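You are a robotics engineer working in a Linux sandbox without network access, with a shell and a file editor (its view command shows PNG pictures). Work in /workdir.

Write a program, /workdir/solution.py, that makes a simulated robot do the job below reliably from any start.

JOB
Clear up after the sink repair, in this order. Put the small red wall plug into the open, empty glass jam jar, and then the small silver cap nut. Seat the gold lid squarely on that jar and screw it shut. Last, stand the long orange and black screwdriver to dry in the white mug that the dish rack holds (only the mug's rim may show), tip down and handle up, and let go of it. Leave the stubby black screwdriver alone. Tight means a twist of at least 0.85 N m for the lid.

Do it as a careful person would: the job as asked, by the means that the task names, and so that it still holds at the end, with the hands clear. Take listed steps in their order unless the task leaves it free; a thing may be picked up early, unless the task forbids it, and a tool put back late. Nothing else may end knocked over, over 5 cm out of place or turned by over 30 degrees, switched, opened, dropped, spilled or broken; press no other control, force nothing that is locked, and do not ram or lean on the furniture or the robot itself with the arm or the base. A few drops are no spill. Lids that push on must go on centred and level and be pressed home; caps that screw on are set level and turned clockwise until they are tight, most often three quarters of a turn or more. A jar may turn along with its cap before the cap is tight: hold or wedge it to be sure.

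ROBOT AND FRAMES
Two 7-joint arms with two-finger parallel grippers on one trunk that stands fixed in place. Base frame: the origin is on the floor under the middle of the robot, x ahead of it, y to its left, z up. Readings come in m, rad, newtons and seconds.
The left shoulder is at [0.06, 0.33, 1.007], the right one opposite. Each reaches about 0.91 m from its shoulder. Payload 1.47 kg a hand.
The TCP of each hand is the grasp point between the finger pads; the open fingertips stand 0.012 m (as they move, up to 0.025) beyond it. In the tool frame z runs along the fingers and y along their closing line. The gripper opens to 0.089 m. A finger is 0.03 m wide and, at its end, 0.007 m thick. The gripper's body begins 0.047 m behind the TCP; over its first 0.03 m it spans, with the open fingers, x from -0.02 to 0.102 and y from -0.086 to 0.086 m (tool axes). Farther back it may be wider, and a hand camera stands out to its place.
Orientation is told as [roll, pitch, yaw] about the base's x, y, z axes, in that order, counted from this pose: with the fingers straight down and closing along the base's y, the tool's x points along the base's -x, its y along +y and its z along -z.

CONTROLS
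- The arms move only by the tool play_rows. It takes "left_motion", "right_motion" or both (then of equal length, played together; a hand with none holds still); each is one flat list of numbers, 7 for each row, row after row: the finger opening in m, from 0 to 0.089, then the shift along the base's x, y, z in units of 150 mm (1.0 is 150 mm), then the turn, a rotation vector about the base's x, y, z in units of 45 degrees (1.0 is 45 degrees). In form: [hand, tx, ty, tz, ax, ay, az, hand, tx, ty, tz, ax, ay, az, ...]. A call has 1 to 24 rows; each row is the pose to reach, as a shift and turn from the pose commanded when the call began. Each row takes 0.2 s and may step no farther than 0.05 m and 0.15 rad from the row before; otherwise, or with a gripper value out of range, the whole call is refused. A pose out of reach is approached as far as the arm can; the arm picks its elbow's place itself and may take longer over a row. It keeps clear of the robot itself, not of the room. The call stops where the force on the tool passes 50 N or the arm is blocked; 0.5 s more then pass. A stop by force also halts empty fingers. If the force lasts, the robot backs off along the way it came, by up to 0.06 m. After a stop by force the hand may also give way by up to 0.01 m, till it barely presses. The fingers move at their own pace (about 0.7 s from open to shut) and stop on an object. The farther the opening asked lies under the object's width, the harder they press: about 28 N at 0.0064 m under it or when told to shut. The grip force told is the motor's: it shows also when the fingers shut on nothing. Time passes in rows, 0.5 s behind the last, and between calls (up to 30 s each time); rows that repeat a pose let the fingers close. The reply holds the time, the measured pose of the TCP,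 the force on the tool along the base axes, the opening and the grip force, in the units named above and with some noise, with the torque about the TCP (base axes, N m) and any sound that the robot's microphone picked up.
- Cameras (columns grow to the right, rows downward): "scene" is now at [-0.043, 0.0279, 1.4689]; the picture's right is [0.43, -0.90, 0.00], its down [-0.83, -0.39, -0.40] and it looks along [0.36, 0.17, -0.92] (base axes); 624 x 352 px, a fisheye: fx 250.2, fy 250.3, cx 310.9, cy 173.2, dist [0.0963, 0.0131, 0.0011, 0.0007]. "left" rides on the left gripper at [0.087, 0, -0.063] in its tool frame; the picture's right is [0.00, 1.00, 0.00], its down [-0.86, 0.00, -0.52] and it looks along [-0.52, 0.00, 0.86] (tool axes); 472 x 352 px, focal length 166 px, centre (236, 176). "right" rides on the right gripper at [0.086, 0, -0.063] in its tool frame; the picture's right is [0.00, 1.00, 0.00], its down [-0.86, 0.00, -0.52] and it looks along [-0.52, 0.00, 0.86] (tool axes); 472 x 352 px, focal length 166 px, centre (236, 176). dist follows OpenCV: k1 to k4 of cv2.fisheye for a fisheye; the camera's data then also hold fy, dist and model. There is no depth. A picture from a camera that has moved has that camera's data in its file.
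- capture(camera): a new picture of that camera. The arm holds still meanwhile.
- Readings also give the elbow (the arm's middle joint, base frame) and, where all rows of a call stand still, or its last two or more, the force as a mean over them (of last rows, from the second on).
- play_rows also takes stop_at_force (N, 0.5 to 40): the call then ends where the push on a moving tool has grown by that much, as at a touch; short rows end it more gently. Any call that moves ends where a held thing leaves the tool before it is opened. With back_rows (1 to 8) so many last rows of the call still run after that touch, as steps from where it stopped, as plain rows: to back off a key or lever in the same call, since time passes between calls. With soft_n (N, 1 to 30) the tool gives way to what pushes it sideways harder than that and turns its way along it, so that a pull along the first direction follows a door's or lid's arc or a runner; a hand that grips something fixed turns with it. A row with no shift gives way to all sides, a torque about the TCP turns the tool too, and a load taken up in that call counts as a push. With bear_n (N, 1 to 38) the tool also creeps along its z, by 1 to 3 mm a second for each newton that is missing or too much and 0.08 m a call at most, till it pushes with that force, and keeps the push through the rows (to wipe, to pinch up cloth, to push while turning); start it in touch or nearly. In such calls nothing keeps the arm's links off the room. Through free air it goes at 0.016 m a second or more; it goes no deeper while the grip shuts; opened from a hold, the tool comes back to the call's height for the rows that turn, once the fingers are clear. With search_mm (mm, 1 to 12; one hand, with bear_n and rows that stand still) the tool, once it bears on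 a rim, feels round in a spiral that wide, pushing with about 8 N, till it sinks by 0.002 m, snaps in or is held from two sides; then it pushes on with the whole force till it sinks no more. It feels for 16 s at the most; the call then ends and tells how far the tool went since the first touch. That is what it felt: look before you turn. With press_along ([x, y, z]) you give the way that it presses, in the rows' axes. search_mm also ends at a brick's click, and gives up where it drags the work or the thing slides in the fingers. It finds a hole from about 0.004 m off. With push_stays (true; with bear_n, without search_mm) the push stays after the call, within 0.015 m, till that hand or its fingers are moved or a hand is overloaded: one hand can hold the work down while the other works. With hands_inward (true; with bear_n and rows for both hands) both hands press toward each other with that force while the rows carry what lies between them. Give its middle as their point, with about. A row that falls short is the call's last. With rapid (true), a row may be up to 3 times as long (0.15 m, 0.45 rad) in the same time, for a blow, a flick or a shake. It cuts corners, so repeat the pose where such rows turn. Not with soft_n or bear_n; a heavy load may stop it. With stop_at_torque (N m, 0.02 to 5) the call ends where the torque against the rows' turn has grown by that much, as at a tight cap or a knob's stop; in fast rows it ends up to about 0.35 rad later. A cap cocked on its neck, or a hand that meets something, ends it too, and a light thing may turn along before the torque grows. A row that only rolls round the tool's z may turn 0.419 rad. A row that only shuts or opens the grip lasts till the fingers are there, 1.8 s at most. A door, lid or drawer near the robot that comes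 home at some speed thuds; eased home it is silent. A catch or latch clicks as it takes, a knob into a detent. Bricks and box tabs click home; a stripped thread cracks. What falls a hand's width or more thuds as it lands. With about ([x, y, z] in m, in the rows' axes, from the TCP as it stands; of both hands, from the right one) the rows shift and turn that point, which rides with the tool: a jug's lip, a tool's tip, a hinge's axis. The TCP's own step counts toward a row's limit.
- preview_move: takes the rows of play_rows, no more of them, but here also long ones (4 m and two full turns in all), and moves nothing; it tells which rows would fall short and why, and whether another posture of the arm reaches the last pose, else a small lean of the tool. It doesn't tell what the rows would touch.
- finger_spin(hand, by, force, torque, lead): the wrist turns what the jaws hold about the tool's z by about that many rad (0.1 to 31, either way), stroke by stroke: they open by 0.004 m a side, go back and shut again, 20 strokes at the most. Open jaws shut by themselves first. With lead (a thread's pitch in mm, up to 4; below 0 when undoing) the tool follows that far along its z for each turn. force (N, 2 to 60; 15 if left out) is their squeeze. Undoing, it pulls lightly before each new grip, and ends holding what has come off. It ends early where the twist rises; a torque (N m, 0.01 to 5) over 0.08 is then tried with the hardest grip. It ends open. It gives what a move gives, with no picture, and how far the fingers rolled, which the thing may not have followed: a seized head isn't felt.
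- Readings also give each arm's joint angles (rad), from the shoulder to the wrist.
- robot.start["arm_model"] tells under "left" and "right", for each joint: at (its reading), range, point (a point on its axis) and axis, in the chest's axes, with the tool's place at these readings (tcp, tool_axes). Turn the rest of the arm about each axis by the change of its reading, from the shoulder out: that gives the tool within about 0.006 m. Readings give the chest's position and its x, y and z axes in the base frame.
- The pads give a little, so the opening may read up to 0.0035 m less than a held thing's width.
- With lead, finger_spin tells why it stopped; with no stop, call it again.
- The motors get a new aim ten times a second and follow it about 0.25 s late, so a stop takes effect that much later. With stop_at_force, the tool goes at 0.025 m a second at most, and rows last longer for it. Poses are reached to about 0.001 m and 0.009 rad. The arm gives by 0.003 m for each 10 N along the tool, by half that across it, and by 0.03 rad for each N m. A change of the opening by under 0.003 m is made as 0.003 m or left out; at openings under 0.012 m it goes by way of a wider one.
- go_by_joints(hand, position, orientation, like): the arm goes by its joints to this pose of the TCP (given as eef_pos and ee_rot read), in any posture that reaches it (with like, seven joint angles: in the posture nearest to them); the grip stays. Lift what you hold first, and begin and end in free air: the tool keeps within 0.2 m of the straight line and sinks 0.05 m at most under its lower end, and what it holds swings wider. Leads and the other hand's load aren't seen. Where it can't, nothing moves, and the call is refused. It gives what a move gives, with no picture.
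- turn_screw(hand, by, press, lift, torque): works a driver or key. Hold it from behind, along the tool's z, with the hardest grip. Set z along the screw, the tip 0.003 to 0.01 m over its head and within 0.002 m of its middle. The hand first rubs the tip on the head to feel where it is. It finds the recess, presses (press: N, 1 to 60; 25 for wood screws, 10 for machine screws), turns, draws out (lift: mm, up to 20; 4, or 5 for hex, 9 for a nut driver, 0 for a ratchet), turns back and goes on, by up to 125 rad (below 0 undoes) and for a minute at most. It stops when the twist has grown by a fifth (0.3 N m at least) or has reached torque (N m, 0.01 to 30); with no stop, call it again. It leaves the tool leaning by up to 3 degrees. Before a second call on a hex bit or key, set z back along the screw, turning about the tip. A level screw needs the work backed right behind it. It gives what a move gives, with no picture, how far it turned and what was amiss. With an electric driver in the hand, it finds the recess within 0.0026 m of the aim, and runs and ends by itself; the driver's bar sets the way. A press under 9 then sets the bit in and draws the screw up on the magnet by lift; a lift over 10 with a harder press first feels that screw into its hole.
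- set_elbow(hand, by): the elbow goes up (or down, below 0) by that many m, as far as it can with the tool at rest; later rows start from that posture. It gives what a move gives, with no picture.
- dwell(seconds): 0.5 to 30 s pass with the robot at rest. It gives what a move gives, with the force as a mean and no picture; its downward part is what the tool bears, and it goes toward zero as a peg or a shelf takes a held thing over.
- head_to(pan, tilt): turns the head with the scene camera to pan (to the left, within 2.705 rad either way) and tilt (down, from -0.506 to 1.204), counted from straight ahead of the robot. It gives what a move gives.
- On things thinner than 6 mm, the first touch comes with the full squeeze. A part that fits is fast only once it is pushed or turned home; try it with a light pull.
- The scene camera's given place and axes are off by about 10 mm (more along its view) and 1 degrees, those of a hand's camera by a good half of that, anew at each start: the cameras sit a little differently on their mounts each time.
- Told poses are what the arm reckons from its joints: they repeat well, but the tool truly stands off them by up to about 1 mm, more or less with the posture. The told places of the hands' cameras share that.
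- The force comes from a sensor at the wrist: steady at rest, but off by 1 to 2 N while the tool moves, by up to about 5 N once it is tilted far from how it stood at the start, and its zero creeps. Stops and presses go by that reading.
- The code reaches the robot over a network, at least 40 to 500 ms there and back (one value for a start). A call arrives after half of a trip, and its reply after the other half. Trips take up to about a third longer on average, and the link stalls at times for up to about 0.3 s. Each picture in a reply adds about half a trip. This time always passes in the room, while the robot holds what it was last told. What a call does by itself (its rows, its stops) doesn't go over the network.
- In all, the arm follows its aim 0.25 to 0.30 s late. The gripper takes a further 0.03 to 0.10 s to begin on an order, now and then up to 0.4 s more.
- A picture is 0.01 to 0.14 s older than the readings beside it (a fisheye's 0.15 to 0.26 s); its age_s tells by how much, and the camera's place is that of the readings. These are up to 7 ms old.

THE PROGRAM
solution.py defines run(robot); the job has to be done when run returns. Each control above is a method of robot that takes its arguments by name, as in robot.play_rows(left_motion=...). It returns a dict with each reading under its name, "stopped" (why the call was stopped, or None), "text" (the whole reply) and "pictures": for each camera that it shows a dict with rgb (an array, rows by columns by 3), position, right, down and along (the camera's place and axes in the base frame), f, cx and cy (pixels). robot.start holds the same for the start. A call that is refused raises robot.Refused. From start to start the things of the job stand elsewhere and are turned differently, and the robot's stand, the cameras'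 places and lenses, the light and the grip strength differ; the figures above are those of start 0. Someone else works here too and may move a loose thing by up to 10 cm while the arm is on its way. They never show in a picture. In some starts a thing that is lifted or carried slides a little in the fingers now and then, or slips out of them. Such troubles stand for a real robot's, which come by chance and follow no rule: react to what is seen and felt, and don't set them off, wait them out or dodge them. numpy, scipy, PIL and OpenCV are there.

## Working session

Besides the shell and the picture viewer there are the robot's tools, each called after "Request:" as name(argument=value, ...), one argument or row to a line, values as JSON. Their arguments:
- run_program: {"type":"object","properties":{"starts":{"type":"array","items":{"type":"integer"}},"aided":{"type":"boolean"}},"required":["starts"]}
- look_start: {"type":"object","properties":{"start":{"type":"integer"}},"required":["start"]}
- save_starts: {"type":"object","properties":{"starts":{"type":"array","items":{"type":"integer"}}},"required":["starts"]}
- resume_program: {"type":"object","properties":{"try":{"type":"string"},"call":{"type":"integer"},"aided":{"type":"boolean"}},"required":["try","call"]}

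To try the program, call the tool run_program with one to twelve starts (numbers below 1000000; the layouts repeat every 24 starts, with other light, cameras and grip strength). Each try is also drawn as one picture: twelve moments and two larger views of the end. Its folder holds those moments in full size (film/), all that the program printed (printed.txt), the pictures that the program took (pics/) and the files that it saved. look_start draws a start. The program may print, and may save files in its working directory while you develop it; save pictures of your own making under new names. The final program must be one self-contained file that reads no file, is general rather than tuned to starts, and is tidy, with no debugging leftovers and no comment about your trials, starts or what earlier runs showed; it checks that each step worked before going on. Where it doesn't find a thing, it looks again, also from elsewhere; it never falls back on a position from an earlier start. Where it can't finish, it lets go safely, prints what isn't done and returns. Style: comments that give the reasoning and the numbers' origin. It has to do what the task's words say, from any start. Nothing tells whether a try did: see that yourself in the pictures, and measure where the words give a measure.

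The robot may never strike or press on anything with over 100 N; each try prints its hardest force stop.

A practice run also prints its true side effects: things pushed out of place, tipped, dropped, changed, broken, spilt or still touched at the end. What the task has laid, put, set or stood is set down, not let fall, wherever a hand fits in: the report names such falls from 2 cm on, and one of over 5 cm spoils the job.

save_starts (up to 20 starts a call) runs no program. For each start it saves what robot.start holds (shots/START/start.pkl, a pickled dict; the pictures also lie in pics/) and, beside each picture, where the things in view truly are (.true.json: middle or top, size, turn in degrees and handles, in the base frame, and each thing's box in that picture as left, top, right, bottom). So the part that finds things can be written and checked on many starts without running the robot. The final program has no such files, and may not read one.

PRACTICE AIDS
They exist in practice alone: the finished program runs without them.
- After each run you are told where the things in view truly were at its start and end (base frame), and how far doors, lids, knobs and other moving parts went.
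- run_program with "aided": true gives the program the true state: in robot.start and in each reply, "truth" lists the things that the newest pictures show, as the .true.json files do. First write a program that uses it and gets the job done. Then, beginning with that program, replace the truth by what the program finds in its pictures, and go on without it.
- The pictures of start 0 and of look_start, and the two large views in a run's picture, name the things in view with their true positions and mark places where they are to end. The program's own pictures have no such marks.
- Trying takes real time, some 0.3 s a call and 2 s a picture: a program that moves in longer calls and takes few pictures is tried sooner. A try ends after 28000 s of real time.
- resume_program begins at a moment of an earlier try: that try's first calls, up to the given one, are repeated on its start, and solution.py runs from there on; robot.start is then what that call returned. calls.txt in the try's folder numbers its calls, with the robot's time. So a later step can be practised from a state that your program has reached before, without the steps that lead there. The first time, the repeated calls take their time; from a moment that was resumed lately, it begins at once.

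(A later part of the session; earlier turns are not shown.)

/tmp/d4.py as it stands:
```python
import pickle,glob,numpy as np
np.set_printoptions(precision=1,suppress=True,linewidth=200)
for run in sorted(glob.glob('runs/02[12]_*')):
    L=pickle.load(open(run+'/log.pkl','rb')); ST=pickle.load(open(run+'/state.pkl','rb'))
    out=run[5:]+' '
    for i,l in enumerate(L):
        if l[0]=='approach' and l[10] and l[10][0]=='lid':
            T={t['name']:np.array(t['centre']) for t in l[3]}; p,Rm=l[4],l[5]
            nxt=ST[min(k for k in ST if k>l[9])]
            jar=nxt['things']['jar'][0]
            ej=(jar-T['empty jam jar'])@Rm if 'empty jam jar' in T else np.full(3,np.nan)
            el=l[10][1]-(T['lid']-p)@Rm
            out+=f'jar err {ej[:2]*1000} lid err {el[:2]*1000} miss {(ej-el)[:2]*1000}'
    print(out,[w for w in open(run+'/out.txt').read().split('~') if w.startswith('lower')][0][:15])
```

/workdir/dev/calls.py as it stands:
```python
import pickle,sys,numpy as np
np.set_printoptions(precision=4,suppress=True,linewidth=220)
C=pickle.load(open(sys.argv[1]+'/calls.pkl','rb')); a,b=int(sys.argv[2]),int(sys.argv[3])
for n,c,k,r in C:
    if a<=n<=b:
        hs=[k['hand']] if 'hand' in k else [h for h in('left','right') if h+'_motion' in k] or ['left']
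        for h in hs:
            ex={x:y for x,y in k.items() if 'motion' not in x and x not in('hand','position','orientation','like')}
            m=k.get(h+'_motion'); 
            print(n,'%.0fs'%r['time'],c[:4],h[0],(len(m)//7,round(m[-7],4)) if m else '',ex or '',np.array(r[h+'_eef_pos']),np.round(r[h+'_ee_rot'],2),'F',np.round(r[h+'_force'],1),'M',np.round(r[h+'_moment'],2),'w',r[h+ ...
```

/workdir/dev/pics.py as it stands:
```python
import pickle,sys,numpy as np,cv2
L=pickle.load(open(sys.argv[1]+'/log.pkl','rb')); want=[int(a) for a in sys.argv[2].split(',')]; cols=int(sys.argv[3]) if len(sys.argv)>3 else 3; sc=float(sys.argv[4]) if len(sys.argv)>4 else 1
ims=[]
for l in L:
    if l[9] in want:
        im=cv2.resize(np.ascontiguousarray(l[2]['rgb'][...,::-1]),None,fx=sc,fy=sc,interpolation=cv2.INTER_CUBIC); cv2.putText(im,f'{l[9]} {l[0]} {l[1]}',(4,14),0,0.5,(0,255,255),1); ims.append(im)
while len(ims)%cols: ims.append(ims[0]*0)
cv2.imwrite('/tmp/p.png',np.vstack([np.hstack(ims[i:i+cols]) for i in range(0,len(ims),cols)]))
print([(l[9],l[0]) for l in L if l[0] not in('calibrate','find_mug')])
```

Request:
run_program(
  starts=[25,27,30,31,32,33,35,36],
  aided=true,
)

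```text
start 25: the program ran to its end; ended at 376 s after 167 calls; force stops 0; side effects: none; picture: runs/025_start25/film.png
truly, at the start (base frame, m): wall plug middle [0.449, -0.007, 0.935], turned 109.0 degrees; empty jam jar middle [0.45, -0.238, 0.979], turned 3.0 degrees; cross screwdriver middle [0.535, 0.109, 0.945], turned -96.0 degrees; lid middle [0.52, -0.04, 0.937], turned 0.0 degrees; stubby screwdriver middle [0.49, -0.31, 0.946], turned 0.0 degrees
truly, at the end (base frame, m): wall plug middle [0.475, -0.235, 0.954], turned -164.0 degrees; empty jam jar middle [0.45, -0.237, 0.979], turned 3.0 degrees; cap nut middle [0.444, -0.233, 0.942], turned -179.0 degrees; cross screwdriver middle [0.756, 0.13, 1.062], turned 24.0 degrees; lid middle [0.45, -0.237, 1.024], turned -75.0 degrees; stubby screwdriver middle [0.49, -0.31, 0.946], turned 0.0 degrees
truly, parts that move: glass wall cupboard flap turns from 0 (shut) to 85 (open) degrees: 0 at the start, 0 to 0 on the way, 0 at the end; sink tap spout turns from 0 (shut) to 60 (open) degrees: 0 at the start, 0 to 0 on the way, 0 at the end; sink tap lever turns from 0 (shut) to 40 (open) degrees: 0 at the start, 0 to 0 on the way, 0 at the end

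start 27: the program ran to its end; ended at 307 s after 176 calls; force stops 0; side effects: none; picture: runs/025_start27/film.png
truly, at the start (base frame, m): wall plug middle [0.49, -0.01, 0.935], turned -113.0 degrees; empty jam jar middle [0.507, -0.226, 0.979], turned -136.0 degrees; cross screwdriver middle [0.518, 0.112, 0.945], turned 122.0 degrees; lid middle [0.57, -0.04, 0.937], turned 0.0 degrees
truly, at the end (base frame, m): wall plug middle [0.513, -0.203, 0.938], turned -107.0 degrees; empty jam jar middle [0.507, -0.225, 0.979], turned -143.0 degrees; cap nut middle [0.496, -0.223, 0.942], turned -82.0 degrees; cross screwdriver middle [0.806, 0.13, 1.063], turned 24.0 degrees; lid middle [0.507, -0.225, 1.024], turned -143.0 degrees; stubby screwdriver middle [0.54, -0.31, 0.946], turned 0.0 degrees
truly, parts that move: sink tap spout turns from 0 (shut) to 60 (open) degrees: 0 at the start, 0 to 0 on the way, 0 at the end; sink tap lever turns from 0 (shut) to 40 (open) degrees: 0 at the start, 0 to 0 on the way, 0 at the end; glass wall cupboard flap turns from 0 (shut) to 85 (open) degrees: 0 at the start, 0 to 0 on the way, 0 at the end

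start 30: the program ran to its end; ended at 484 s after 239 calls; force stops 0; side effects: none; picture: runs/025_start30/film.png
truly, at the start (base frame, m): wall plug middle [0.398, -0.042, 0.935], turned -148.0 degrees; empty jam jar middle [0.444, -0.218, 0.979], turned -76.0 degrees; cap nut middle [0.566, -0.16, 0.938], turned 169.0 degrees; cross screwdriver middle [0.452, 0.105, 0.945], turned 134.0 degrees; stubby screwdriver middle [0.44, -0.36, 0.946], turned 0.0 degrees; lid middle [0.47, -0.09, 0.937], turned 0.0 degrees; dip bowl middle [0.655, -0.355, 0.96], turned 0.0 degrees
truly, at the end (base frame, m): wall plug middle [0.453, -0.229, 0.938], turned -29.0 degrees; empty jam jar middle [0.439, -0.216, 0.979], turned -86.0 degrees; cap nut middle [0.44, -0.215, 0.942], turned 167.0 degrees; cross screwdriver middle [0.601, 0.083, 0.945], turned -112.0 degrees; rack mug top [0.735, 0.1, 0.964], turned 65.0 degrees; stubby screwdriver middle [0.44, -0.36, 0.946], turned 0.0 degrees; lid middle [0.439, -0.216, 1.024], turned -144.0 degrees; pistachio middle [0.653, -0.541, 0.942], turned -100.0 degrees; pistachio middle [0.667, -0.523, 0.942], turned 174.0 degrees; pistachio middle [0.674, -0.534, 0.941], turned -148.0 degrees; grey bowl middle [0.685, -0.553, 0.962], turned 0.0 degrees; pistachio middle [0.685, -0.519, 0.943], turned 116.0 degrees; dip bowl middle [0.655, -0.355, 0.96], turned 0.0 degrees; pistachio middle [0.697, -0.52, 0.942], turned 145.0 degrees
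truly, parts that move: sink tap spout turns from 0 (shut) to 60 (open) degrees: 0 at the start, 0 to 0 on the way, 0 at the end; glass wall cupboard flap turns from 0 (shut) to 85 (open) degrees: 0 at the start, 0 to 0 on the way, 0 at the end; sink tap lever turns from 0 (shut) to 40 (open) degrees: 0 at the start, 0 to 0 on the way, 0 at the end

start 31: the program ran to its end; ended at 311 s after 175 calls; force stops 0; side effects: none; picture: runs/025_start31/film.png
truly, at the start (base frame, m): wall plug middle [0.469, -0.062, 0.935], turned -147.0 degrees; empty jam jar middle [0.563, -0.198, 0.979], turned 102.0 degrees; cap nut middle [0.5, 0.055, 0.938], turned -49.0 degrees; cross screwdriver middle [0.57, 0.14, 0.945], turned 0.0 degrees; lid middle [0.57, -0.04, 0.937], turned 0.0 degrees; stubby screwdriver middle [0.54, -0.31, 0.946], turned 0.0 degrees
truly, at the end (base frame, m): empty jam jar middle [0.563, -0.198, 0.979], turned 97.0 degrees; cross screwdriver middle [0.805, 0.13, 1.063], turned 24.0 degrees; stubby screwdriver middle [0.54, -0.31, 0.946], turned 0.0 degrees; lid middle [0.563, -0.198, 1.024], turned -139.0 degrees
truly, parts that move: sink tap spout turns from 0 (shut) to 60 (open) degrees: 0 at the start, 0 to 0 on the way, 0 at the end; sink tap lever turns from 0 (shut) to 40 (open) degrees: 0 at the start, 0 to 0 on the way, 0 at the end; glass wall cupboard flap turns from 0 (shut) to 85 (open) degrees: 0 at the start, 0 to 0 on the way, 0 at the end

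start 32: the program ran to its end; ended at 358 s after 190 calls; force stops 0; side effects: none; picture: runs/025_start32/film.png
truly, at the start (base frame, m): wall plug middle [0.476, -0.175, 0.935], turned -66.0 degrees; empty jam jar middle [0.539, -0.281, 0.979], turned 103.0 degrees; cap nut middle [0.646, -0.054, 0.938], turned 9.0 degrees; cross screwdriver middle [0.478, 0.063, 0.945], turned -87.0 degrees; lid middle [0.57, -0.09, 0.937], turned 0.0 degrees; stubby screwdriver middle [0.54, -0.36, 0.946], turned 0.0 degrees
truly, at the end (base frame, m): empty jam jar middle [0.539, -0.281, 0.979], turned 98.0 degrees; cross screwdriver middle [0.803, 0.08, 1.061], turned 24.0 degrees; lid middle [0.539, -0.281, 1.024], turned -138.0 degrees; stubby screwdriver middle [0.54, -0.36, 0.946], turned 0.0 degrees
truly, parts that move: sink tap spout turns from 0 (shut) to 60 (open) degrees: 0 at the start, 0 to 0 on the way, 0 at the end; sink tap lever turns from 0 (shut) to 40 (open) degrees: 0 at the start, 0 to 0 on the way, 0 at the end; glass wall cupboard flap turns from 0 (shut) to 85 (open) degrees: 0 at the start, 0 to 0 on the way, 0 at the end

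start 33: the program ran to its end; ended at 374 s after 187 calls; force stops 0; side effects: none; picture: runs/025_start33/film.png
truly, at the start (base frame, m): wall plug middle [0.415, 0.033, 0.935], turned 40.0 degrees; empty jam jar middle [0.479, -0.179, 0.979], turned 93.0 degrees; cap nut middle [0.519, 0.061, 0.938], turned 66.0 degrees; cross screwdriver middle [0.52, 0.14, 0.945], turned 0.0 degrees; stubby screwdriver middle [0.49, -0.31, 0.946], turned 0.0 degrees; lid middle [0.52, -0.04, 0.937], turned 0.0 degrees
truly, at the end (base frame, m): wall plug middle [0.488, -0.195, 0.938], turned -40.0 degrees; empty jam jar middle [0.479, -0.181, 0.979], turned 93.0 degrees; cap nut middle [0.463, -0.172, 0.942], turned 75.0 degrees; cross screwdriver middle [0.756, 0.132, 1.063], turned 20.0 degrees; stubby screwdriver middle [0.49, -0.31, 0.946], turned 0.0 degrees; lid middle [0.479, -0.181, 1.024], turned -133.0 degrees
truly, parts that move: glass wall cupboard flap turns from 0 (shut) to 85 (open) degrees: 0 at the start, 0 to 0 on the way, 0 at the end; sink tap spout turns from 0 (shut) to 60 (open) degrees: 0 at the start, 0 to 0 on the way, 0 at the end; sink tap lever turns from 0 (shut) to 40 (open) degrees: 0 at the start, 0 to 0 on the way, 0 at the end

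start 35: the program ran to its end; ended at 334 s after 186 calls; force stops 0; side effects: none; picture: runs/025_start35/film.png
truly, at the start (base frame, m): wall plug middle [0.633, 0.087, 0.935], turned -58.0 degrees; empty jam jar middle [0.484, -0.208, 0.979], turned -57.0 degrees; cap nut middle [0.465, -0.072, 0.938], turned 91.0 degrees; cross screwdriver middle [0.504, 0.138, 0.945], turned -1.0 degrees; stubby screwdriver middle [0.49, -0.31, 0.946], turned 0.0 degrees; lid middle [0.52, -0.04, 0.937], turned 0.0 degrees
truly, at the end (base frame, m): wall plug middle [0.484, -0.217, 0.938], turned 137.0 degrees; empty jam jar middle [0.483, -0.208, 0.979], turned -57.0 degrees; cap nut middle [0.502, -0.191, 0.942], turned -68.0 degrees; cross screwdriver middle [0.755, 0.129, 1.063], turned 24.0 degrees; stubby screwdriver middle [0.49, -0.31, 0.946], turned 0.0 degrees; lid middle [0.483, -0.208, 1.024], turned -138.0 degrees
truly, parts that move: glass wall cupboard flap turns from 0 (shut) to 85 (open) degrees: 0 at the start, 0 to 0 on the way, 0 at the end; sink tap spout turns from 0 (shut) to 60 (open) degrees: 0 at the start, 0 to 0 on the way, 0 at the end; sink tap lever turns from 0 (shut) to 40 (open) degrees: 0 at the start, 0 to 0 on the way, 0 at the end

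start 36: the program ran to its end; ended at 394 s after 212 calls; force stops 0; side effects: none; picture: runs/025_start36/film.png
truly, at the start (base frame, m): wall plug middle [0.435, -0.121, 0.935], turned 73.0 degrees; empty jam jar middle [0.457, -0.198, 0.979], turned 156.0 degrees; cap nut middle [0.39, 0.02, 0.938], turned 164.0 degrees; cross screwdriver middle [0.47, 0.14, 0.945], turned 0.0 degrees; lid middle [0.47, -0.04, 0.937], turned 0.0 degrees; stubby screwdriver middle [0.44, -0.31, 0.946], turned 0.0 degrees; mug middle [0.737, 0.164, 1.005], turned 100.0 degrees
truly, at the end (base frame, m): wall plug middle [0.477, -0.204, 0.938], turned 162.0 degrees; empty jam jar middle [0.458, -0.197, 0.979], turned 156.0 degrees; cap nut middle [0.458, -0.199, 0.942], turned 94.0 degrees; cross screwdriver middle [0.706, 0.131, 1.063], turned 22.0 degrees; stubby screwdriver middle [0.44, -0.31, 0.946], turned 0.0 degrees; lid middle [0.458, -0.197, 1.024], turned -108.0 degrees; grey bowl middle [0.685, -0.503, 0.962], turned 0.0 degrees
truly, parts that move: glass wall cupboard flap turns from 0 (shut) to 85 (open) degrees: 0 at the start, 0 to 0 on the way, 0 at the end; sink tap spout turns from 0 (shut) to 60 (open) degrees: 0 at the start, 0 to 0 on the way, 0 at the end; sink tap lever turns from 0 (shut) to 40 (open) degrees: 0 at the start, 0 to 0 on the way, 0 at the end
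```

```bash
cd /workdir; cat > dev/sum.sh <<'E'
#!/bin/bash
# only the unusual lines of each run in a batch
cd /workdir; for d in runs/$1_start*; do echo "== ${d##*start}: $(grep -o '~[a-z_]* [-0-9.N]*' $d/out.txt | sed 's/~\(...\)[a-z_]* /\1/' | tr '\n' ' ')"; sed 's/  ~[a-z_]* [-0-9.None]*//g' $d/out.txt | grep -v -e '^ *$' -e 'cpu' -e "#[0-9]* held" -e "posture off 0\.[0-2]" -e 'true l plug.*0.938\] yaw' -e 'true ap nut.*0.942\] yaw' -e 'true lid.*1.02[45]\] yaw.*tilt 0$' -e 'was tightened' -e 'All steps' -e 'held thing left' | cut -c1-${2:-200}; done
E
chmod +x dev/sum.sh; dev/sum.sh 025
```

```text
== 25: tak-1.4 tak0.2 tak0.0 low0.3 lid0.2 tak-0.9 sta1.6 sta-1.5 
#51 true l plug [0.452, -0.238, 0.995] -> [0.475, -0.235, 0.954] yaw -164.0 tilt 90
@133 grip 28.2 .04 .06 .06 | .06 .22 .38 .54 .65 .79 .92 | .86 1.00 |
#166 true driver [0.535, 0.109, 0.945] -> [0.756, 0.13, 1.062] yaw 24.0 tilt 93
== 27: tak-1.5 tak0.1 tak-0.1 low0.6 lid0.6 tak0.6 sta0.3 sta-0.7 
#43 true driver [0.518, 0.112, 0.945] -> [0.589, 0.093, 0.945] yaw 121.0 tilt 0
@140 grip 23.4 .05 .07 | .07 .06 | .23 .42 .51 .65 .48 .52 | .66 .88 .86 1.00 |
#150 true am jar [0.506, -0.226, 0.979] -> [0.507, -0.225, 0.979] yaw -143.0 tilt 0
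#175 true driver [0.589, 0.093, 0.945] -> [0.806, 0.13, 1.063] yaw 24.0 tilt 92
== 30: tak-0.8 tak0.1 tak-0.0 low0.7 lid0.5 tak0.1 tak-0.3 
@142 grip 27.7 .03 .06 | .06 .05 | .25 .38 .49 .63 .72 .82 | .42 .67 .88 .59 .47 .69 1.00 |
#155 true am jar [0.444, -0.217, 0.979] -> [0.439, -0.216, 0.979] yaw -86.0 tilt 0
@168 Trying to stand the screwdriver in the mug: the driver slipped out of the fingers.
#170 true driver [0.452, 0.105, 0.945] -> [0.488, 0.048, 0.941] yaw -57.0 tilt 115
@187 Trying to stand the screwdriver in the mug: the driver slipped out of the fingers.
   #188 posture off 0.69 [ 0.374  0.109 -0.133  1.743  0.844  0.523 -1.031]
#190 true driver [0.488, 0.048, 0.941] -> [0.601, 0.083, 0.945] yaw -112.0 tilt 65
@201 Trying to stand the screwdriver in the mug: there is no room to take the driver by its handle.
@206 Trying to stand the screwdriver in the mug: there is no room to take the driver by its handle.
@211 Trying to stand the screwdriver in the mug: there is no room to take the driver by its handle.
@216 Trying to stand the screwdriver in the mug: there is no room to take the driver by its handle.
@219 Trying to stand the screwdriver in the mug: there is no room to take the driver by its handle.
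@222 Trying to stand the screwdriver in the mug: there is no room to take the driver by its handle.
@227 Trying to stand the screwdriver in the mug: there is no room to take the driver by its handle.
@231 Trying to stand the screwdriver in the mug: there is no room to take the driver by its handle.
@239 Trying to stand the screwdriver in the mug: there is no room to take the driver by its handle.
@239 Not done: stand the screwdriver in the mug.
== 31: tak-2.0 tak-0.2 tak-0.1 low0.6 lid0.6 tak1.3 sta0.5 sta0.2 
@140 grip 20.7 .05 .06 | .06 .06 | .23 .34 .51 .66 .79 .57 | .54 .90 1.01 |
#150 true am jar [0.563, -0.2, 0.979] -> [0.563, -0.198, 0.979] yaw 97.0 tilt 0
#174 true driver [0.57, 0.14, 0.945] -> [0.805, 0.13, 1.063] yaw 24.0 tilt 94
== 32: tak-0.2 tak-0.1 tak0.2 tak0.0 low0.8 lid0.5 tak1.2 sta0.2 sta-0.6 
#51 true l plug [0.537, -0.28, 0.994] -> [0.531, -0.281, 0.954] yaw -95.0 tilt 90
@61 Trying to put the cap nut into the jar: the nut slipped out of the fingers.
#63 true ap nut [0.646, -0.054, 0.938] -> [0.609, -0.053, 0.938] yaw 74.0 tilt 0
@154 grip 24.5 .01 .05 | .06 .06 | .23 .41 .54 .68 .81 .78 | .79 .86 1.00 |
#164 true am jar [0.538, -0.282, 0.979] -> [0.539, -0.281, 0.979] yaw 98.0 tilt 0
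#188 true driver [0.478, 0.063, 0.945] -> [0.803, 0.08, 1.061] yaw 24.0 tilt 102
== 33: tak-0.5 tak0.1 tak0.0 low0.3 lid0.3 tak-0.3 sta-2.4 sta-2.5 
   #101 refused {'hand': 'left', 'position': [0.405, -0.187, 1.058], 'orientation': [0.0, 1.451, -3.042], 'like': [1.314, 0.398, 0.061, 1.77, -1.547, 1.434, 2.158]} from [0.787, 0.182, 0.021, 1.754, -
   #102 refused {'hand': 'left', 'position': [0.405, -0.187, 1.058], 'orientation': [0.0, 1.451, -3.042], 'like': [1.314, 0.398, 0.061, 1.77, -1.547, 1.434, 2.158]} from [1.038, 0.288, 0.052, 1.765, -
   #103 refused {'hand': 'left', 'position': [0.405, -0.187, 1.058], 'orientation': [0.0, 1.451, -3.042], 'like': [1.314, 0.398, 0.061, 1.77, -1.547, 1.434, 2.158]} from [1.157, 0.344, 0.077, 1.766, -
   #104 refused {'hand': 'left', 'position': [0.405, -0.187, 1.058], 'orientation': [0.0, 1.451, -3.042], 'like': [1.314, 0.398, 0.061, 1.77, -1.547, 1.434, 2.158]} from [1.243, 0.37, 0.061, 1.773, -1
@104 Trying to screw the lid tight: go_by_joints was refused: it found no way there; nothing moved.
   #109 refused {'hand': 'left', 'position': [0.404, -0.187, 1.058], 'orientation': [0.0, 1.451, -3.042], 'like': [1.317, 0.397, 0.062, 1.771, -1.545, 1.437, 2.158]} from [0.942, 0.234, 0.164, 1.295, 
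   #110 refused {'hand': 'left', 'position': [0.404, -0.187, 1.058], 'orientation': [0.0, 1.451, -3.042], 'like': [1.317, 0.397, 0.062, 1.771, -1.545, 1.437, 2.158]} from [1.131, 0.312, 0.108, 1.534, 
   #111 refused {'hand': 'left', 'position': [0.404, -0.187, 1.058], 'orientation': [0.0, 1.451, -3.042], 'like': [1.317, 0.397, 0.062, 1.771, -1.545, 1.437, 2.158]} from [1.225, 0.353, 0.082, 1.656, 
   #112 refused {'hand': 'left', 'position': [0.404, -0.187, 1.058], 'orientation': [0.0, 1.451, -3.042], 'like': [1.317, 0.397, 0.062, 1.771, -1.545, 1.437, 2.158]} from [1.269, 0.374, 0.073, 1.716, 
@112 Trying to screw the lid tight: go_by_joints was refused: it found no way there; nothing moved.
@144 grip 27.8 .07 .06 .06 .07 | .25 .40 .54 .67 .81 .88 1.01 |
#178 true driver [0.52, 0.14, 0.945] -> [0.756, 0.132, 1.063] yaw 20.0 tilt 92
== 35: tak0.2 tak-0.9 tak-0.0 low0.4 lid0.5 tak0.2 sta-0.6 sta-2.5 
   #52 refused {'hand': 'left', 'position': [0.474, -0.192, 1.117], 'orientation': [-0.0, 0.2, 2.094], 'like': [0.887, 0.651, 0.002, 0.746, 0.03, 1.546, -0.156]} from [0.504, 0.253, 0.028, 1.581, -0.2
@152 grip 28.1 .04 .04 | .08 .08 | .30 .44 .54 .67 .82 .92 | .74 .97 1.04 |
#184 true driver [0.504, 0.138, 0.945] -> [0.755, 0.129, 1.063] yaw 24.0 tilt 92
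== 36: tak-1.4 tak-1.4 tak-0.1 low-9.5 low-9.3 low-10.2 low-9.6 low-10.0 low-10.1 low-10.1 low0.0 lid0.5 tak0.3 tak-0.1 sta-1.5 sta-0.9 
@108 Trying to seat the lid: the lid did not go down over the jar's neck.
   #164 play_rows None ["right hand out of reach, approached as far as the arm can: row 1 (row 1: the arm can't take that pose from this posture; short by 0.0 m and 0.052 rad)"]
@164 grip 26.4 .07 .07 .05 | .05 .25 .46 .56 .71 .81 .53 | .73 .62 .90 1.00 |
@183 Trying to stand the screwdriver in the mug: the driver slipped out of the fingers.
#187 true driver [0.47, 0.14, 0.945] -> [0.464, 0.14, 0.945] yaw 4.0 tilt 0
#211 true driver [0.464, 0.14, 0.945] -> [0.706, 0.131, 1.063] yaw 22.0 tilt 89
```

```bash
cd /workdir; sed -i 's/02\[12\]_\*/025_*/' /tmp/d4.py; python3 /tmp/d4.py; grep -n "lid" runs/025_start36/out.txt | cut -c1-300; python3 dev/calls.py runs/025_start36 76 118 | cut -c1-170; python3 dev/pics.py runs/025_start36 73,74,75,76,81,82,83,84,85,110,111,112,113 2 1.3
```

```text
025_start25 jar err [ 0.7 -0.3] lid err [0.9 0.5] miss [-0.1 -0.8] lower_lid 0.3  
025_start27 jar err [0.8 0.6] lid err [ 1.1 -0.1] miss [-0.2  0.8] lower_lid 0.6#9
025_start30 jar err [0.3 0.1] lid err [ 0.9 -0.4] miss [-0.6  0.6] lower_lid 0.7#9
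025_start31 jar err [-0.3  0.3] lid err [0.1 0.9] miss [-0.4 -0.5] lower_lid 0.6#9
025_start32 jar err [0.9 0.3] lid err [0.6 0.8] miss [ 0.3 -0.5] lower_lid 0.8#1
025_start33 jar err [ 0.4 -0.4] lid err [0.4 0.5] miss [ 0. -1.] lower_lid 0.3#9
025_start35 jar err [-1.1 -0.2] lid err [-0.2 -0.3] miss [-0.8  0.1] lower_lid 0.4#1
025_start36 jar err [0.7 0.6] lid err [ 0.7 -0.1] miss [-0.1  0.7]jar err [0.5 0.7] lid err [0.9 0.2] miss [-0.4  0.4] lower_lid -9.5 
12:  ~take -0.1#85 held lid [-1.  0.  5.] tilt 0 w 0.0635
13:  ~lower_lid -9.5  ~lower_lid -9.3  ~lower_lid -10.2  ~lower_lid -9.6  ~lower_lid -10.0  ~lower_lid -10.1  ~lower_lid -10.1
14:@108 Trying to seat the lid: the lid did not go down over the jar's neck.
15:#111 held lid [-1. -0.  4.] tilt 0 w 0.0635
16:  ~lower_lid 0.0   #119 posture off 0.17 [-0.029  0.008  0.004  1.756  0.423  1.648 -2.145]
17:#120 true lid [0.51, -0.228, 1.086] -> [0.457, -0.197, 1.025] yaw -6.0 tilt 0
18:  ~lid_is_seated 0.5   #127 posture off 0.20 [ 0.031 -0.05   0.014  1.747  0.222  1.562 -2.064]
23:@171 The lid was tightened with 1.00 N m.
24:#174 true lid [0.458, -0.197, 1.025] -> [0.458, -0.197, 1.024] yaw -108.0 tilt 0
77 142s play r (1, 0.086)  [ 0.469  -0.0382  1.0369] [ 0.    0.   -0.52] F [0.  0.1 0. ] M [-0.01  0.01 -0.01] w 0.0856 0.1 
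78 146s play r (9, 0.086) {'stop_at_force': 3.0} [ 0.4688 -0.0395  0.9487] [ 0.    0.   -0.52] F [-0.4  0.   0.2] M [ 0.   -0.05  0.  ] w 0.0856 0.1 
79 148s play r (10, 0.086) {'stop_at_force': 3.0} [ 0.4694 -0.0389  0.9437] [ 0.    0.   -0.52] F [-0.1  0.5  0.7] M [-0.05 -0.04  0.  ] w 0.0861 0.1 stopped in row 8 (ri
80 150s play r (1, 0.086)  [ 0.4686 -0.0395  0.9509] [ 0.    0.   -0.52] F [-0.1 -0.2  0.1] M [ 0.03 -0.02  0.  ] w 0.0856 0.1 
81 151s play r (1, 0.0)  [ 0.4688 -0.0394  0.9514] [ 0.    0.   -0.52] F [-0.2  0.   0. ] M [ 0.   -0.02 -0.01] w 0.0641 26.2 
82 153s play r (6, 0.0)  [ 0.4686 -0.0394  1.0368] [ 0.    0.   -0.52] F [-0.5  0.   0.3] M [ 0.   -0.08  0.  ] w 0.0641 26.8 
83 155s go_b r   [ 0.5064 -0.1004  1.111 ] [ 0.07 -0.09 -0.29] F [-0.3  0.3 -0.1] M [-0.04 -0.04 -0.02] w 0.0635 25.7 
84 156s go_b r   [ 0.5094 -0.2278  1.0993] [ 0.   -0.   -0.53] F [-0.2  0.   0. ] M [ 0.   -0.02 -0.01] w 0.0635 25.6 
86 158s play r (3, 0.0)  [ 0.456  -0.1964  1.0675] [ 0.   -0.   -0.52] F [ 0.2 -0.3  0. ] M [0.05 0.03 0.  ] w 0.0635 25.7 
87 160s play r (4, 0.0)  [ 0.4571 -0.1974  1.0676] [-0.    0.01 -0.52] F [-0.2  0.1  0.1] M [-0.01 -0.02  0.  ] w 0.0635 25.5 
88 161s play r (1, 0.0)  [ 0.457  -0.1974  1.0677] [ 0.   -0.   -0.52] F [-0.4 -0.2  0. ] M [ 0.03 -0.05 -0.01] w 0.0635 25.5 
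89 164s play r (24, 0.0) {'stop_at_force': 3.0} [ 0.4569 -0.1973  1.0489] [ 0.   -0.   -0.52] F [-0.2 -0.1 -0.1] M [ 0.01 -0.02 -0.01] w 0.0635 25.8 stopped in row 16 (ri
90 167s play r (7, 0.0)  [ 0.457  -0.1972  1.0613] [ 0.   -0.   -0.52] F [-0.4 -0.1  0. ] M [ 0.01 -0.06 -0.01] w 0.0635 25.8 
91 168s play r (1, 0.0)  [ 0.4546 -0.196   1.0608] [ 0.   -0.   -0.52] F [-0.2 -0.3 -0.1] M [ 0.05 -0.03  0.  ] w 0.0635 25.0 
92 171s play r (19, 0.0) {'stop_at_force': 3.0} [ 0.4552 -0.1963  1.0487] [ 0.   -0.   -0.52] F [ 0.  -0.3  0.1] M [ 0.01 -0.07 -0.01] w 0.0635 25.3 stopped in row 12 (ri
93 173s play r (7, 0.0)  [ 0.4554 -0.196   1.0607] [-0.01  0.   -0.52] F [ 0.1  0.  -0.3] M [ 0.    0.02 -0.01] w 0.0635 26.0 
94 174s play r (1, 0.0)  [ 0.4578 -0.1981  1.0607] [ 0.   -0.   -0.52] F [-0.3 -0.1 -0.1] M [ 0.01 -0.05 -0.01] w 0.0635 25.6 
95 177s play r (19, 0.0) {'stop_at_force': 3.0} [ 0.4586 -0.1979  1.0496] [ 0.   -0.   -0.52] F [ 0.  -0.1  0.5] M [ 0.02  0.   -0.01] w 0.0635 25.6 stopped in row 11 (ri
96 179s play r (7, 0.0)  [ 0.4582 -0.1982  1.0616] [ 0.   -0.   -0.52] F [-0.2 -0.1  0.2] M [ 0.02 -0.03 -0.01] w 0.0635 25.8 
97 180s play r (1, 0.0)  [ 0.4556 -0.1986  1.0613] [ 0.   -0.   -0.52] F [-0.3  0.   0.2] M [ 0.   -0.03  0.  ] w 0.0635 25.9 
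98 183s play r (20, 0.0) {'stop_at_force': 3.0} [ 0.4554 -0.1981  1.049 ] [ 0.   -0.   -0.52] F [-0.6 -0.3  1. ] M [ 0.05 -0.08 -0.01] w 0.0635 25.7 stopped in row 12 (ri
99 185s play r (7, 0.0)  [ 0.4551 -0.1978  1.0606] [ 0.    0.01 -0.52] F [-0.6  0.   0.3] M [ 0.   -0.09 -0.01] w 0.0635 25.6 
100 186s play r (1, 0.0)  [ 0.4587 -0.1967  1.0609] [ 0.   -0.   -0.52] F [-0.3 -0.5  0. ] M [ 0.09 -0.05 -0.01] w 0.0635 26.4 
101 189s play r (19, 0.0) {'stop_at_force': 3.0} [ 0.4587 -0.1966  1.0494] [ 0.   -0.   -0.52] F [0.  0.  0.5] M [-0.01  0.01  0.  ] w 0.0635 25.6 stopped in row 11 (righ
102 191s play r (7, 0.0)  [ 0.4583 -0.1964  1.0616] [ 0.   -0.   -0.52] F [-0.3 -0.2  0. ] M [ 0.03 -0.04 -0.01] w 0.0635 25.1 
103 192s play r (1, 0.0)  [ 0.4562 -0.1993  1.0612] [ 0.   -0.   -0.52] F [-0.4 -0.2  0. ] M [ 0.02 -0.06 -0.01] w 0.0635 25.5 
104 195s play r (20, 0.0) {'stop_at_force': 3.0} [ 0.4569 -0.1989  1.0495] [ 0.   -0.   -0.52] F [-0.3 -0.2  1.1] M [ 0.03 -0.04  0.  ] w 0.0635 25.6 stopped in row 12 (r
105 197s play r (7, 0.0)  [ 0.4569 -0.1989  1.0611] [ 0.   -0.   -0.52] F [-0.4 -0.5  0.3] M [ 0.08 -0.05 -0.01] w 0.0635 25.8 
106 198s play r (1, 0.0)  [ 0.457  -0.1954  1.061 ] [-0.01  0.   -0.52] F [-0.1 -0.1  0.2] M [ 0.02 -0.02 -0.01] w 0.0635 25.7 
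107 201s play r (20, 0.0) {'stop_at_force': 3.0} [ 0.4567 -0.1955  1.0495] [ 0.   -0.   -0.52] F [-0.2 -0.4  0.6] M [ 0.05 -0.03 -0.01] w 0.0635 25.0 stopped in row 11 (r
108 203s play r (7, 0.0)  [ 0.4564 -0.1956  1.0614] [ 0.   -0.   -0.52] F [-0.3  0.1  0.2] M [-0.02 -0.03  0.  ] w 0.0635 26.0 
109 205s play r (3, 0.0)  [ 0.4573 -0.1966  1.099 ] [ 0.    0.   -0.52] F [-0.5 -0.4 -0.3] M [ 0.05 -0.05 -0.01] w 0.0635 25.4 
110 206s go_b r   [ 0.5095 -0.2274  1.0997] [-0.    0.   -0.52] F [-0.1 -0.3  0. ] M [ 0.04 -0.01 -0.01] w 0.0635 25.5 
112 208s play r (3, 0.0)  [ 0.4559 -0.197   1.0669] [ 0.   -0.   -0.52] F [-0.2 -0.7  0.3] M [ 0.11 -0.01  0.  ] w 0.0635 25.4 
113 209s play r (4, 0.0)  [ 0.4578 -0.1969  1.0679] [-0.    0.   -0.52] F [-0.4 -0.6  0.2] M [ 0.08 -0.05 -0.01] w 0.0635 25.6 
114 210s play r (1, 0.0)  [ 0.4573 -0.1976  1.0678] [ 0.   -0.   -0.52] F [-0.2 -0.3  0. ] M [ 0.05 -0.02 -0.01] w 0.0635 25.6 
115 216s play r (24, 0.0) {'stop_at_force': 3.0} [ 0.4565 -0.1968  1.0394] [ 0.    0.   -0.52] F [-0.8 -0.1  0.6] M [-0.02 -0.08 -0.01] w 0.0635 25.7 stopped in row 24 (r
116 217s play r (1, 0.0691)  [ 0.4565 -0.1968  1.0395] [ 0.    0.   -0.52] F [-0.7  0.   0.1] M [ 0.   -0.09 -0.01] w 0.0687 0.1 
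117 218s play r (1, 0.0841)  [ 0.4565 -0.1968  1.0394] [ 0.    0.   -0.52] F [-0.5 -0.3  0. ] M [ 0.05 -0.07 -0.01] w 0.0835 0.0 
118 220s play r (5, 0.0841)  [ 0.4572 -0.1973  1.0991] [ 0.    0.   -0.52] F [-0.5 -0.4  0.2] M [ 0.05 -0.07  0.  ] w 0.0835 0.1 
[(35, 'approach'), (44, 'approach'), (47, 'jar_round_fingers'), (52, 'in_jar'), (56, 'approach'), (64, 'approach'), (67, 'jar_round_fingers'), (72, 'in_jar'), (76, 'approach'), (85, 'approach'), (111, 'approach'), (120, 'lid_is_seated'), (128, 'screw_lid'), (137, 'screw_lid'), (174, 'look_at_mug'), (177, 'approach'), (187, 'look_at_mug'), (189, 'where'), (192, 'approach'), (211, 'stand_driver')]
```

```bash
cd /workdir; python3 dev/calls.py runs/025_start30 160 203 | cut -c1-170; python3 dev/pics.py runs/025_start30 162,170,172,173,174,175,176,177,178,189,190,191,192,193,194,195,196 2 1.3
```

```text
160 311s play l (1, 0.058)  [0.5084 0.0547 1.0423] [-0.   -0.17  2.38] F [-0.1 -0.7  0.2] M [ 0.09  0.   -0.01] w 0.0576 0.0 
161 315s play l (9, 0.058) {'stop_at_force': 3.0} [0.4983 0.0622 0.9594] [ 0.01 -0.17  2.38] F [ 0.  -0.3  0.3] M [ 0.04  0.   -0.01] w 0.0576 0.0 
162 317s play l (10, 0.058) {'stop_at_force': 3.0} [0.497  0.064  0.9536] [-0.   -0.17  2.38] F [-0.3 -0.6  0.5] M [ 0.07  0.   -0.02] w 0.0576 0.1 stopped in row 6 (left
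163 318s play l (1, 0.058)  [0.498  0.0634 0.959 ] [-0.   -0.17  2.38] F [-0.2 -0.5  0. ] M [ 0.07 -0.01 -0.02] w 0.0576 0.1 
164 320s play l (1, 0.0)  [0.4983 0.0638 0.9593] [ 0.   -0.17  2.39] F [-0.3 -0.2  2.4] M [0.09 0.06 0.01] w 0.0333 27.5 
165 322s play l (6, 0.0)  [0.5079 0.0538 1.0414] [-0.   -0.17  2.38] F [ 0.  -0.4 -0.9] M [ 0.02 -0.03 -0.01] w 0.0333 28.0 
166 328s go_b l   [ 0.5178 -0.0029  1.0728] [0.44 0.39 2.31] F [ 0.2 -0.5 -0.7] M [ 0.06  0.02 -0.03] w 0.0333 27.5 
167 331s go_b l   [ 0.5167 -0.0179  1.1312] [0.03 1.4  2.08] F [ 0.5 -1.1 -0.4] M [ 0.1   0.07 -0.01] w 0.0333 27.5 
168 332s play l (4, 0.0)  [ 0.5158 -0.0184  1.2544] [0.03 1.4  2.07] F [ 0.4 -0.5  0.3] M [ 0.06  0.05 -0.03] w 0.0 20.9 stopped in row 4 (left ha
169 335s go_b l   [0.6954 0.1276 1.1643] [0.   0.97 2.44] F [ 0.4 -0.6  0.5] M [0.09 0.08 0.02] w 0.0 21.1 
171 337s go_b l   [0.4928 0.0211 1.1534] [-0.    0.5   2.09] F [ 0.5 -0.7  0.4] M [0.11 0.09 0.  ] w 0.0 21.3 
173 341s go_b l   [ 0.5001 -0.0212  1.1541] [0.   0.5  2.09] F [ 0.7 -0.4  0.3] M [ 0.05  0.12 -0.05] w 0.0 21.4 
175 345s go_b l   [0.4835 0.1218 1.1535] [0.   0.5  2.62] F [ 0.  -0.8  0.2] M [0.11 0.03 0.03] w 0.0 21.1 
177 350s go_b l   [0.4451 0.1068 1.0432] [ 0.   -0.17 -1.01] F [ 0.2 -0.2  0.3] M [ 0.04  0.04 -0.01] w 0.0 20.6 
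178 352s play l (1, 0.058)  [0.4452 0.1068 1.0426] [ 0.   -0.17 -1.01] F [ 0.5 -0.4  0.3] M [ 0.06  0.09 -0.01] w 0.0583 0.1 
180 354s play l (1, 0.058)  [0.4488 0.1083 1.0428] [-0.   -0.17 -1.04] F [ 0.1 -0.5  0. ] M [0.06 0.02 0.  ] w 0.0583 0.0 
181 358s play l (9, 0.058) {'stop_at_force': 3.0} [0.4554 0.0963 0.9593] [-0.   -0.17 -1.04] F [ 0.1 -0.8  0.2] M [0.11 0.04 0.  ] w 0.0583 0.0 
182 360s play l (10, 0.058) {'stop_at_force': 3.0} [0.456  0.0962 0.9538] [-0.   -0.17 -1.04] F [-0.3 -0.7  0.8] M [0.12 0.01 0.02] w 0.0583 0.0 stopped in row 7 (left ha
183 362s play l (1, 0.058)  [0.457  0.0958 0.959 ] [-0.   -0.17 -1.05] F [-0.2 -0.2  0. ] M [ 0.02 -0.02  0.  ] w 0.0583 0.0 
184 363s play l (1, 0.0)  [0.4568 0.0959 0.9585] [-0.   -0.17 -1.05] F [-0.3 -0.3  0. ] M [0.07 0.   0.  ] w 0.0336 27.5 
185 365s play l (6, 0.0)  [0.4483 0.1085 1.0421] [ 0.   -0.17 -1.04] F [ 0.  -0.7 -0.7] M [0.14 0.04 0.01] w 0.0336 27.6 
186 376s go_b l   [ 0.5178 -0.0189  1.13  ] [-0.03  1.4   2.01] F [ 0.4 -0.9 -0.6] M [0.06 0.05 0.  ] w 0.0336 28.1 
187 378s play l (4, 0.0)  [ 0.517  -0.0198  1.2817] [-0.07  1.41  1.98] F [ 0.5 -0.8  0.1] M [ 0.02  0.04 -0.03] w 0.0 19.0 stopped in row 4 (left ha
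188 379s go_b l   [ 0.5167 -0.02    1.2823] [-0.07  1.41  1.97] F [ 1.  -1.   0.2] M [ 0.06  0.06 -0.06] w 0.0 19.1 stopped (left hand): the 
189 381s go_b l   [0.6556 0.1272 1.1774] [-0.01  0.97  2.44] F [ 0.3 -0.5  0.4] M [0.06 0.07 0.02] w 0.0 19.1 
191 384s go_b l   [0.4934 0.0203 1.1538] [-0.    0.5   2.09] F [ 0.3 -0.4  0.2] M [ 0.06  0.08 -0.01] w 0.0 19.2 
193 387s go_b l   [ 0.5006 -0.021   1.1536] [-0.    0.5   2.09] F [ 0.7 -1.   0.3] M [ 0.13  0.11 -0.01] w 0.0 18.6 
195 391s go_b l   [0.5002 0.1394 1.154 ] [-0.    0.5   2.09] F [ 0.6 -0.5  0. ] M [ 0.06  0.09 -0.02] w 0.0 18.9 
197 395s go_b l   [ 0.4037 -0.0134  1.1532] [0.   0.5  1.57] F [ 0.3 -1.1  0.3] M [ 0.16  0.05 -0.02] w 0.0 18.7 
199 399s go_b l   [0.3806 0.1381 1.1534] [-0.    0.5   2.09] F [ 0.4 -0.7  0.2] M [0.1  0.08 0.  ] w 0.0 19.1 
201 402s go_b l   [0.3302 0.5192 1.2001] [ 0.   0.  -2.8] F [ 0.  -0.4 -0.4] M [0.05 0.01 0.  ] w 0.0 18.9 
202 405s go_b l   [0.6584 0.1483 1.2058] [0.3  0.95 2.74] F [ 0.4 -0.5  0.5] M [0.08 0.1  0.  ] w 0.0 18.6 
203 407s go_b l   [0.6963 0.1267 1.1646] [0.   0.97 2.45] F [ 0.5 -0.5  0.6] M [0.08 0.11 0.01] w 0.0 19.3 
[(35, 'approach'), (43, 'approach'), (46, 'jar_round_fingers'), (51, 'in_jar'), (54, 'approach'), (62, 'approach'), (65, 'jar_round_fingers'), (70, 'in_jar'), (73, 'approach'), (81, 'approach'), (90, 'lid_is_seated'), (98, 'screw_lid'), (108, 'screw_lid'), (155, 'look_at_mug'), (159, 'approach'), (170, 'look_at_mug'), (172, 'where'), (174, 'where'), (176, 'where'), (179, 'approach'), (190, 'look_at_mug'), (192, 'where'), (194, 'where'), (196, 'where'), (198, 'where'), (200, 'where'), (204, 'look_at_mug'), (209, 'look_at_mug'), (214, 'look_at_mug'), (218, 'look_at_mug'), (221, 'look_at_mug'), (225, 'look_at_mug'), (230, 'look_at_mug'), (235, 'look_at_mug')]
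```

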